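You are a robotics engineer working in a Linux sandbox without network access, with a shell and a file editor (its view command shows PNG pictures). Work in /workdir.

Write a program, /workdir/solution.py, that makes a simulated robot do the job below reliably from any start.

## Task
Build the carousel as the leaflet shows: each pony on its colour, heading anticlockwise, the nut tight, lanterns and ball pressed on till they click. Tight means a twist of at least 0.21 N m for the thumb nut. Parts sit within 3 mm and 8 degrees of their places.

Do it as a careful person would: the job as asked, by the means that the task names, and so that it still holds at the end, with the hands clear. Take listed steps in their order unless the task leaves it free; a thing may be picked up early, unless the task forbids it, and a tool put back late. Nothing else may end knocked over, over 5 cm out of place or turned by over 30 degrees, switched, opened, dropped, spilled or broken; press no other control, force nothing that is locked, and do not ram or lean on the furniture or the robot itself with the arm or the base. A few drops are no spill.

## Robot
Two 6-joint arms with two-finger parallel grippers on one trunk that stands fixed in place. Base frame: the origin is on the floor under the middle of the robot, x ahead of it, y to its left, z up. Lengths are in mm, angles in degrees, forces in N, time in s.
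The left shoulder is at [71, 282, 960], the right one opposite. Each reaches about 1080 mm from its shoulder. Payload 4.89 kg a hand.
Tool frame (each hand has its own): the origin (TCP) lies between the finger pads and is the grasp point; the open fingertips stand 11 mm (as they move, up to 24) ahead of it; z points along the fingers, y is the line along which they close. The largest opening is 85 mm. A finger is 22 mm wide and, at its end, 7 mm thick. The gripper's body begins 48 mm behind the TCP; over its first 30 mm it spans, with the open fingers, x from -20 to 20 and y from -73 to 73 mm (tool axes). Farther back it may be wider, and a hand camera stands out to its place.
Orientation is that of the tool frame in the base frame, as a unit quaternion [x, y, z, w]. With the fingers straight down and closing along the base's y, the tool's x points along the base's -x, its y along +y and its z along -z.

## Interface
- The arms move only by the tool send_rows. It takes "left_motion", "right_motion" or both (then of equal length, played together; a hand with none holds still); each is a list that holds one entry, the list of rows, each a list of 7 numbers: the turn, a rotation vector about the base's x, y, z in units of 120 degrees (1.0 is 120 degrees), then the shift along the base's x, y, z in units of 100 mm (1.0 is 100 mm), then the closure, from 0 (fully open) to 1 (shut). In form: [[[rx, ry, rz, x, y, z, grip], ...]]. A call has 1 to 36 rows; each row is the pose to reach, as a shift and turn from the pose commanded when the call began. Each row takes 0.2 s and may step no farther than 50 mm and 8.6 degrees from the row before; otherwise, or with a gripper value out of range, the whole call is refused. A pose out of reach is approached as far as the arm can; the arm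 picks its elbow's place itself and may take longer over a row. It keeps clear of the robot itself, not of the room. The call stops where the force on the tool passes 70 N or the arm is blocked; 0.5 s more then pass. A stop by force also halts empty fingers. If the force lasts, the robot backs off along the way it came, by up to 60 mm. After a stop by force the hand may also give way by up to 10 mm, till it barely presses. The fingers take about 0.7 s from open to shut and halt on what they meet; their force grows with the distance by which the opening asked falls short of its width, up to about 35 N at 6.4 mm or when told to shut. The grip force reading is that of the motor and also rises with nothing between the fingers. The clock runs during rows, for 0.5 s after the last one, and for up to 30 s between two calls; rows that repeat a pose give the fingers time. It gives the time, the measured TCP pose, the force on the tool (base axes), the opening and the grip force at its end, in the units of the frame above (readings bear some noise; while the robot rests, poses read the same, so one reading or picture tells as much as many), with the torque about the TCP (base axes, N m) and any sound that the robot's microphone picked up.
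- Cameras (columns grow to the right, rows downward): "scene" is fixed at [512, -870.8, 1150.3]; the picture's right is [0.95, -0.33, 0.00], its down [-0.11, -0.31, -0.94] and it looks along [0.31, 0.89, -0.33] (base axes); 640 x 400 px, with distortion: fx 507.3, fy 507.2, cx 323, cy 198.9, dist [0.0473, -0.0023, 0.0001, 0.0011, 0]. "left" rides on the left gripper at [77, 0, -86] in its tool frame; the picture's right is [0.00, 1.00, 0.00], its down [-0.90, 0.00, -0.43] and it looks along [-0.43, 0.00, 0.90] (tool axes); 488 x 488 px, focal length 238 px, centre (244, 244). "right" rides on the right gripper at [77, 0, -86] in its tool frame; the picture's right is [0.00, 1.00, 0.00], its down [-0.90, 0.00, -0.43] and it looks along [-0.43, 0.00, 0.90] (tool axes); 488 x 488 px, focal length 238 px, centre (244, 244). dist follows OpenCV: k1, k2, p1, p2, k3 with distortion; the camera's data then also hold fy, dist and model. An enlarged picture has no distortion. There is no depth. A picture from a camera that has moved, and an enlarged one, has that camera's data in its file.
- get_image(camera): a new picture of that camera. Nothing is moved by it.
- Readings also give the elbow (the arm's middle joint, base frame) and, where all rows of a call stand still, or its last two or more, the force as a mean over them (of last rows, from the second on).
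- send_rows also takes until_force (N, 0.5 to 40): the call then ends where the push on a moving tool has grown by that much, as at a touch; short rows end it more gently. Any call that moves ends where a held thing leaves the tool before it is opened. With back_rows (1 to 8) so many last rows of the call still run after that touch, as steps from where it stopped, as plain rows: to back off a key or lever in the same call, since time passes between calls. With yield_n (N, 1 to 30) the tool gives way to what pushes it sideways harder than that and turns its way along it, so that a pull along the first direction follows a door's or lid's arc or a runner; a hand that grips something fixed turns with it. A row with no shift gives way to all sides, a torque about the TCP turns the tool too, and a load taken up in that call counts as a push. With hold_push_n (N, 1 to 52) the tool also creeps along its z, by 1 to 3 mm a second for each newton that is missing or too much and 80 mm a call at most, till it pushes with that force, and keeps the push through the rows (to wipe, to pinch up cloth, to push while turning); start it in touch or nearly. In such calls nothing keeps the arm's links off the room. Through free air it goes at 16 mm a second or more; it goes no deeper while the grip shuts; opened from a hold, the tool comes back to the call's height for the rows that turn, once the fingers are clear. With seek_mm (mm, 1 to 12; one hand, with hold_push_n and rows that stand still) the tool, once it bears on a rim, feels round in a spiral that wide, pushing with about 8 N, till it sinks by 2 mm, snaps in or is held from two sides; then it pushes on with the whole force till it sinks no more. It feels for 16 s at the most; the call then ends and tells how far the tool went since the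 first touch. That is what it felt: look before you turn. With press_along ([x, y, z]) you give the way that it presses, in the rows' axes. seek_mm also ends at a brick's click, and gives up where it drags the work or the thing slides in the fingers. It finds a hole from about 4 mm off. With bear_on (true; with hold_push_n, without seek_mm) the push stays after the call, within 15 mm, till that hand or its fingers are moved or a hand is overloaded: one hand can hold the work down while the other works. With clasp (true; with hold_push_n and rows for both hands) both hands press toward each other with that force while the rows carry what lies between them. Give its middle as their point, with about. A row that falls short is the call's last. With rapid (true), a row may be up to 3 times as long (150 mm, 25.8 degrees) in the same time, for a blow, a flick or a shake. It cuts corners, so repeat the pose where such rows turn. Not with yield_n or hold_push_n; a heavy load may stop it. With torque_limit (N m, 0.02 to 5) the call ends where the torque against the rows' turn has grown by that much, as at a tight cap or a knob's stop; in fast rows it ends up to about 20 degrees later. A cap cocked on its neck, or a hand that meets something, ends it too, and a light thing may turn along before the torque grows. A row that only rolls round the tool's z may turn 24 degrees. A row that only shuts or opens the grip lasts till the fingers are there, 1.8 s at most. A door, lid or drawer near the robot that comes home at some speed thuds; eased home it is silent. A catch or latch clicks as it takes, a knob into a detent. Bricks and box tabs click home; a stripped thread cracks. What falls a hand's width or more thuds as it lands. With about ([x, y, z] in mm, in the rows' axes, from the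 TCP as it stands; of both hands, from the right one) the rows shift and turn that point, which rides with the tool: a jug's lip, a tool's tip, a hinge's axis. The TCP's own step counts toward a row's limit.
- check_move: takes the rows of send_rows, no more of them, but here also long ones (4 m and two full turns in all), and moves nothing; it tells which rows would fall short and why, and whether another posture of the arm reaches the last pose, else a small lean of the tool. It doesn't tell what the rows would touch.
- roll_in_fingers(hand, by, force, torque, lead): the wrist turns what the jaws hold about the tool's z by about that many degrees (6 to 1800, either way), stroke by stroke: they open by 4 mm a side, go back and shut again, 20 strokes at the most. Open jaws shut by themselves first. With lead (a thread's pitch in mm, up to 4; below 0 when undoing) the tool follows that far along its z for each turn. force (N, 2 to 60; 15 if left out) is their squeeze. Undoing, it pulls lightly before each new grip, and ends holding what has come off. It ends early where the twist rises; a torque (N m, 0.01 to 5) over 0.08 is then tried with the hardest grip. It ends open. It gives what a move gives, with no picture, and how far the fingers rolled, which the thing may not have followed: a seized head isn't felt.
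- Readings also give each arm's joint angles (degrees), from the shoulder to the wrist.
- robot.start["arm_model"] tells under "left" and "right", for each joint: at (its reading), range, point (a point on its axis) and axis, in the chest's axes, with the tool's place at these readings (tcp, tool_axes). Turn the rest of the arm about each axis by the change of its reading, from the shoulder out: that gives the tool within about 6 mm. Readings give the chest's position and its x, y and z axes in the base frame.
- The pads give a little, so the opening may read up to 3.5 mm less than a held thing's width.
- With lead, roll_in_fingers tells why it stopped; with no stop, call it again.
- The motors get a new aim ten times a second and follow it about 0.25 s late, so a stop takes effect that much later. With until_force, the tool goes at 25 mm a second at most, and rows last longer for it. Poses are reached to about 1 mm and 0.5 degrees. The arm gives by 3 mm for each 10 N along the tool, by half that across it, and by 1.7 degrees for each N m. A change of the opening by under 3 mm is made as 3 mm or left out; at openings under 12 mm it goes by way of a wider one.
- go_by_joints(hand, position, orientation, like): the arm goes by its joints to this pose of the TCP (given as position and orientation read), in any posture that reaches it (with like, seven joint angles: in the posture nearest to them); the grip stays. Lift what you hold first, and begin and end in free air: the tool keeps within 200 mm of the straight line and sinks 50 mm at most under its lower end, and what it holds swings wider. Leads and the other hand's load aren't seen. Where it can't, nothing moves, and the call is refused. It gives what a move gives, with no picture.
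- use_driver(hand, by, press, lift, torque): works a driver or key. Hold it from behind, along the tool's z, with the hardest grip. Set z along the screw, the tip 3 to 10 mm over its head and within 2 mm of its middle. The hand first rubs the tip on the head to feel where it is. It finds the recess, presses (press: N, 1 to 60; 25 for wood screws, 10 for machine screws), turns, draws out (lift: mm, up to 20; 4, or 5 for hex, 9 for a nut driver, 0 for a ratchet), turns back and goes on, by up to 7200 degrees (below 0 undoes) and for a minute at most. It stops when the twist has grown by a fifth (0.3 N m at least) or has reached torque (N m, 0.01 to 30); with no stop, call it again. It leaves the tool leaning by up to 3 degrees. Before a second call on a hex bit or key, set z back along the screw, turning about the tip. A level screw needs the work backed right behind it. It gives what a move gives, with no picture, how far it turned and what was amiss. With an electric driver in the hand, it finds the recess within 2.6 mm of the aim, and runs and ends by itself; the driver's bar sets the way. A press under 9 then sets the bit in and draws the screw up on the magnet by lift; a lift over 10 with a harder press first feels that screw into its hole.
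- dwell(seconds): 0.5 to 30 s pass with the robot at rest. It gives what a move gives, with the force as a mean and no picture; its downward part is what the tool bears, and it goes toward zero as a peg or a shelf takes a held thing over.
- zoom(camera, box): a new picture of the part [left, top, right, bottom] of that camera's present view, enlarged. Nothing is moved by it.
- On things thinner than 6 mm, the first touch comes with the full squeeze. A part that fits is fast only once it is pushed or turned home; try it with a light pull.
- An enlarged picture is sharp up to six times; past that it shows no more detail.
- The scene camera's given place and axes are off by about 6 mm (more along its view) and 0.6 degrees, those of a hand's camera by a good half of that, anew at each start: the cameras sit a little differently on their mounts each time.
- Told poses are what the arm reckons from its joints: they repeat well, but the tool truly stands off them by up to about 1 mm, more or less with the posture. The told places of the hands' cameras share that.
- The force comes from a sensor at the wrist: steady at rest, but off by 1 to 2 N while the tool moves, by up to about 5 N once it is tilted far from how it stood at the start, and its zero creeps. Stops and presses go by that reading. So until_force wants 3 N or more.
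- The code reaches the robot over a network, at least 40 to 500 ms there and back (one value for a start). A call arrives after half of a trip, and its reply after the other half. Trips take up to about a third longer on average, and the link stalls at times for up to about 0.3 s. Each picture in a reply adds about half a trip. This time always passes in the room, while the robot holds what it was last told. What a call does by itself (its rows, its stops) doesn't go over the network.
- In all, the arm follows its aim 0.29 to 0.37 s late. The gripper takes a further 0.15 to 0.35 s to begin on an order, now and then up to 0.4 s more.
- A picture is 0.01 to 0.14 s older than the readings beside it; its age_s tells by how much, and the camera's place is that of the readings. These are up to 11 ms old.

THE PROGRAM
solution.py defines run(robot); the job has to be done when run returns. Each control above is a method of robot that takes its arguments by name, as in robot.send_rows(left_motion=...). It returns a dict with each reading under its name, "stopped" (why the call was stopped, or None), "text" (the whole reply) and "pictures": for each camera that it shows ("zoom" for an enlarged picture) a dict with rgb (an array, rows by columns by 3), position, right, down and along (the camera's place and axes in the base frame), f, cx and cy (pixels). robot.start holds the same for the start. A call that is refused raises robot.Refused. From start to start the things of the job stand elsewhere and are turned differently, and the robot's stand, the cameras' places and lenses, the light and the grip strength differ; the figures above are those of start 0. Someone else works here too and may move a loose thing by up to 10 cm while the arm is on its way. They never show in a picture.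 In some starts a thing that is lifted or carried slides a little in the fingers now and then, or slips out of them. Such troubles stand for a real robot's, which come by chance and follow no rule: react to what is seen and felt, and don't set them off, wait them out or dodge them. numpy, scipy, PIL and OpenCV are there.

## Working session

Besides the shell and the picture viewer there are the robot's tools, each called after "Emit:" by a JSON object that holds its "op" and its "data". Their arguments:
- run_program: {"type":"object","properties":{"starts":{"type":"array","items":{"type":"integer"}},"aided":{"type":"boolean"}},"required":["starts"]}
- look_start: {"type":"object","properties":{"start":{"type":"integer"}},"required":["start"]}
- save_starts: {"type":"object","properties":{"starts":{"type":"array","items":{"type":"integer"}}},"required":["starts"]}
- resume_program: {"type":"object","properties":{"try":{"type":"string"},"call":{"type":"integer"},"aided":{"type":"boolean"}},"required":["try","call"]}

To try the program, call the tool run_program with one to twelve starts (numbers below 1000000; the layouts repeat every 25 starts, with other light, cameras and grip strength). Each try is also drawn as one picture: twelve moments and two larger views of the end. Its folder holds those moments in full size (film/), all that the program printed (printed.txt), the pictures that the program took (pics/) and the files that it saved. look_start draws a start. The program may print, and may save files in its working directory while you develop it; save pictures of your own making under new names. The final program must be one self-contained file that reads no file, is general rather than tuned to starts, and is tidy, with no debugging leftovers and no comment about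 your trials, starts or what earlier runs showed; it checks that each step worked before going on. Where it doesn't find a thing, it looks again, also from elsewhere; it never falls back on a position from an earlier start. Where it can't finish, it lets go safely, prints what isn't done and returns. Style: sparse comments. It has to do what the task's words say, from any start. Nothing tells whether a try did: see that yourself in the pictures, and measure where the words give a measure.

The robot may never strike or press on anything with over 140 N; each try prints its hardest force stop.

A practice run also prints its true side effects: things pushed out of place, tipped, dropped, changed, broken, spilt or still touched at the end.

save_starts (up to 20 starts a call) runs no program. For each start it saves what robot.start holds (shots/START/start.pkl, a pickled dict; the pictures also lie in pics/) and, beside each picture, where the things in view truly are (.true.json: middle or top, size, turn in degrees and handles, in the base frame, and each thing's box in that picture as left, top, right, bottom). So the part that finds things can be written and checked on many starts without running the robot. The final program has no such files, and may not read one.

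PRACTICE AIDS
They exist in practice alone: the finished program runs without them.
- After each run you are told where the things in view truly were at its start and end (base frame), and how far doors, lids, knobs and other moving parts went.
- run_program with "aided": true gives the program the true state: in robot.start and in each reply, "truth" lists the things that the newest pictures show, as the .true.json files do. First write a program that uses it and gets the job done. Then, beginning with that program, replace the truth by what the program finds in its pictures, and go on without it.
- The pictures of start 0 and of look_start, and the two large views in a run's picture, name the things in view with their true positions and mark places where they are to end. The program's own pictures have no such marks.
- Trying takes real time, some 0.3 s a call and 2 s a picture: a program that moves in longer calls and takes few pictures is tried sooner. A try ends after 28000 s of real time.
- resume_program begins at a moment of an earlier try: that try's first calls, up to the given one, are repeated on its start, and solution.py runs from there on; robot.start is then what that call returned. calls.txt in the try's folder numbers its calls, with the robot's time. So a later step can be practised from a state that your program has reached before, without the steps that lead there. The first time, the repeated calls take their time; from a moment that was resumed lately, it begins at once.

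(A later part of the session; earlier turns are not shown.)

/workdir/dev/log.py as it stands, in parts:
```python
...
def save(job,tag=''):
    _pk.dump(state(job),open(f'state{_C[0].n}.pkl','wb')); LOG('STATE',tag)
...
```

View /workdir/dev/ends_034.png

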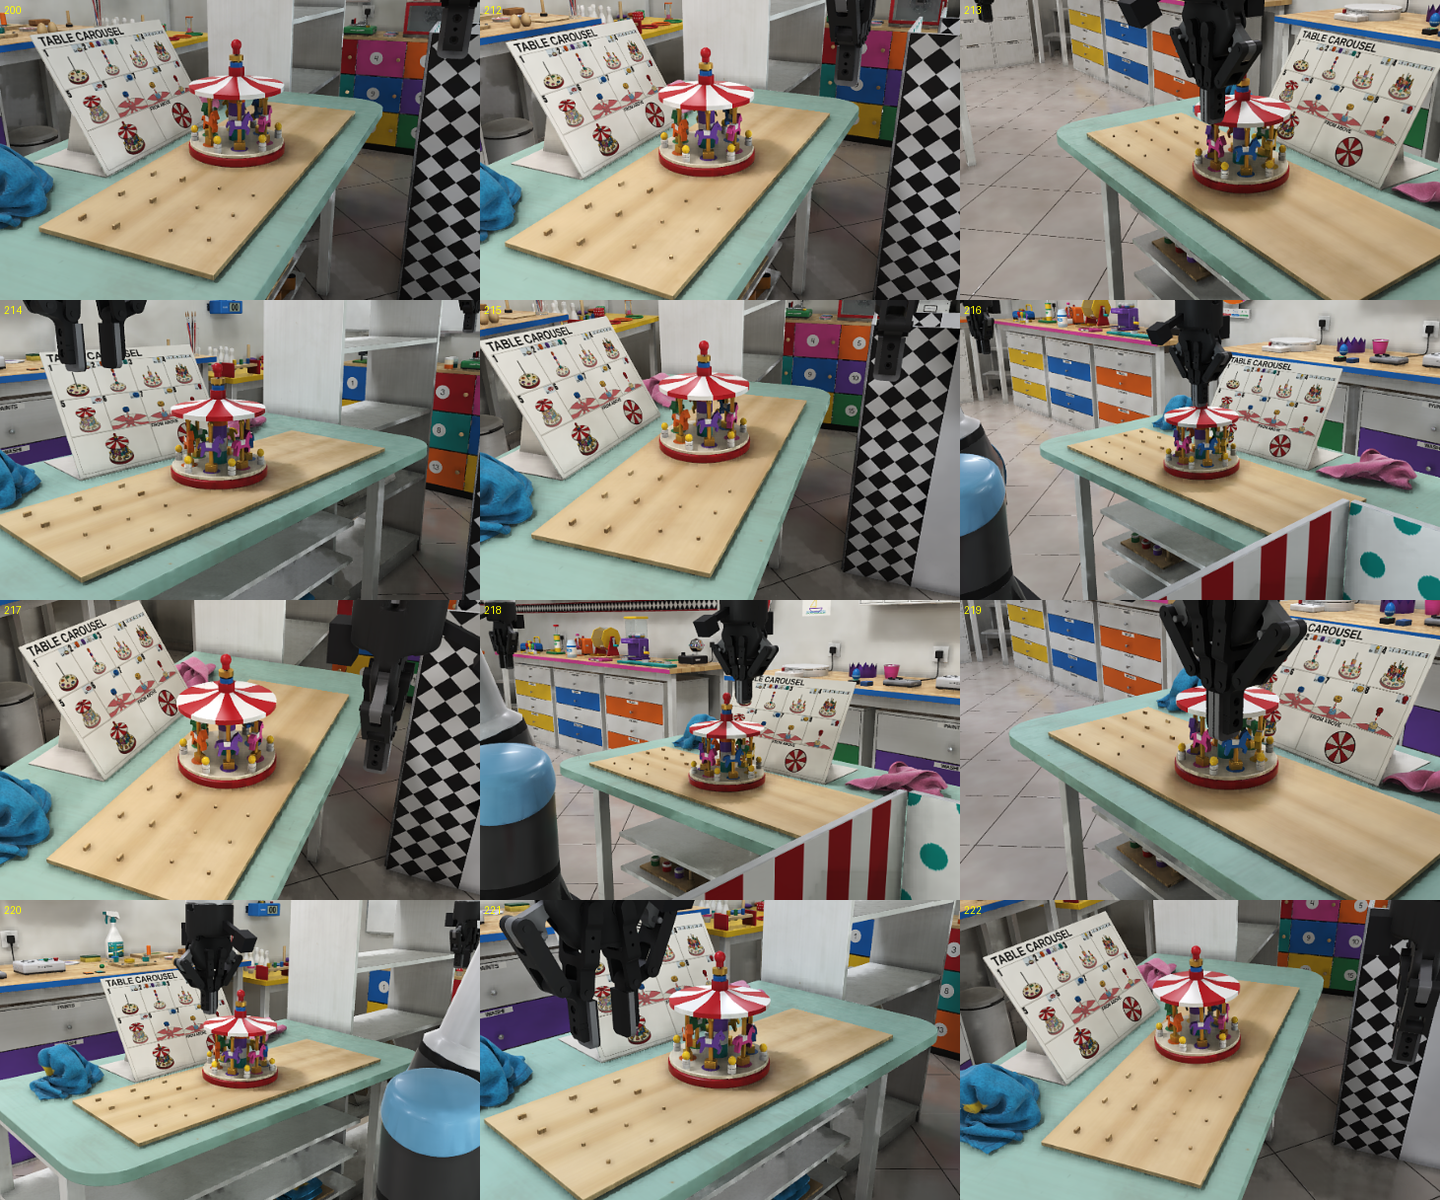

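```bash
cd /workdir && for s in 213 216 219; do ls runs/034_start$s/pics/*.png | tail -6; tail -4 runs/034_start$s/calls.txt | cut -c1-160; done; python3 - <<'E'
import glob
from PIL import Image, ImageDraw
S=[213,216,219]
m=Image.new('RGB',(400*4,400*3))
for j,s in enumerate(S):
    fs=sorted(glob.glob(f'runs/034_start{s}/pics/*.png'),key=lambda f:int(f.split('/')[-1].split('_')[0]))[-3:]
    for i,f in enumerate(fs):
        im=Image.open(f).convert('RGB'); im.thumbnail((400,400))
        ImageDraw.Draw(im).text((4,4),f"{s} {f.split('/')[-1]}",fill=(255,255,0))
        m.paste(im,(i*400,j*400))
    im=Image.open(f'runs/034_start{s}/film.png').convert('RGB').crop((760,600,1160,1000))
    m.paste(im,(1200,j*400))
m.save('dev/ends_034_tops.png')
E
```

```text
runs/034_start213/pics/638_zoom.png
runs/034_start213/pics/644_zoom.png
runs/034_start213/pics/647_zoom.png
runs/034_start213/pics/648_zoom.png
runs/034_start213/pics/657_zoom.png
runs/034_start213/pics/660_zoom.png
605 1520.8 s send_rows
606 1522.3 s send_rows
607 1524.6 s send_rows
608 1528.9 s send_rows
runs/034_start216/pics/699_zoom.png
runs/034_start216/pics/705_zoom.png
runs/034_start216/pics/707_zoom.png
runs/034_start216/pics/708_zoom.png
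runs/034_start216/pics/714_zoom.png
runs/034_start216/pics/717_zoom.png
666 1560.4 s send_rows
667 1561.8 s send_rows
668 1563.9 s send_rows
669 1568.2 s send_rows
runs/034_start219/pics/624_zoom.png
runs/034_start219/pics/631_zoom.png
runs/034_start219/pics/634_zoom.png
runs/034_start219/pics/635_zoom.png
runs/034_start219/pics/640_zoom.png
runs/034_start219/pics/643_zoom.png
589 1508.9 s send_rows
590 1510.4 s send_rows
591 1512.7 s send_rows
592 1517.3 s send_rows
```

View /workdir/dev/ends_034_tops.png

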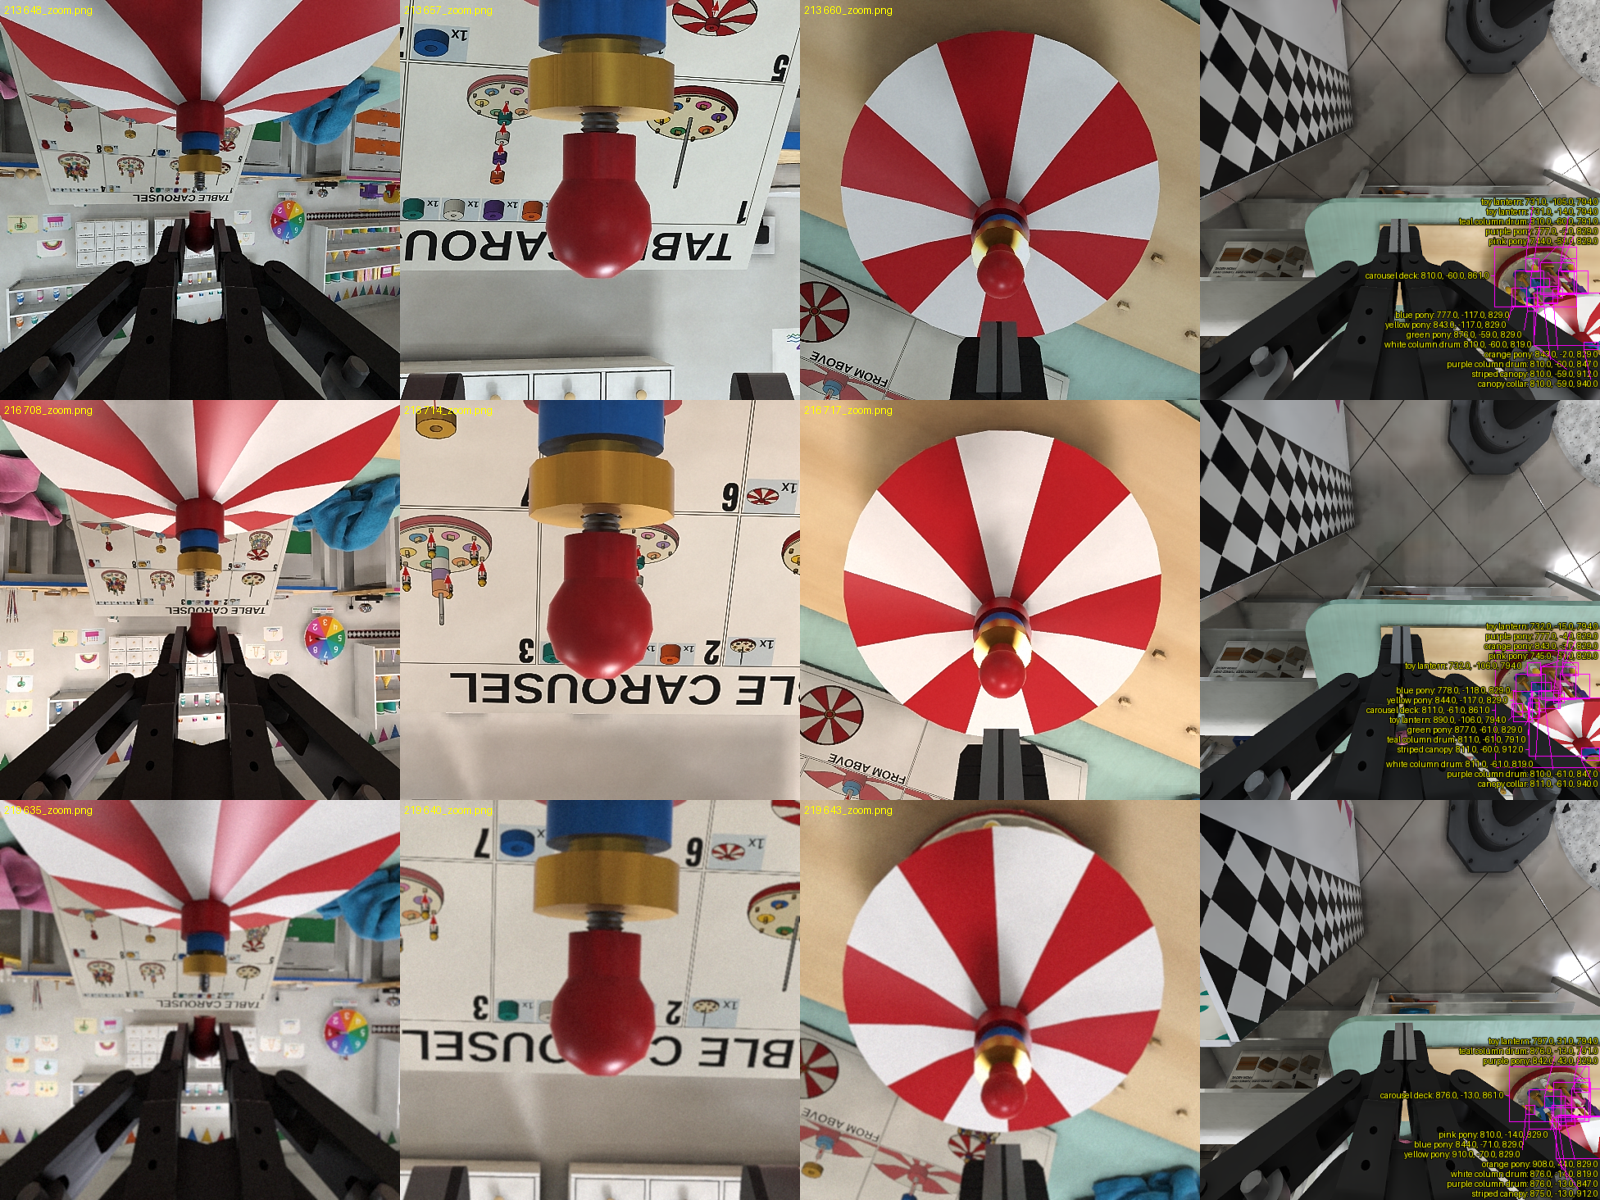

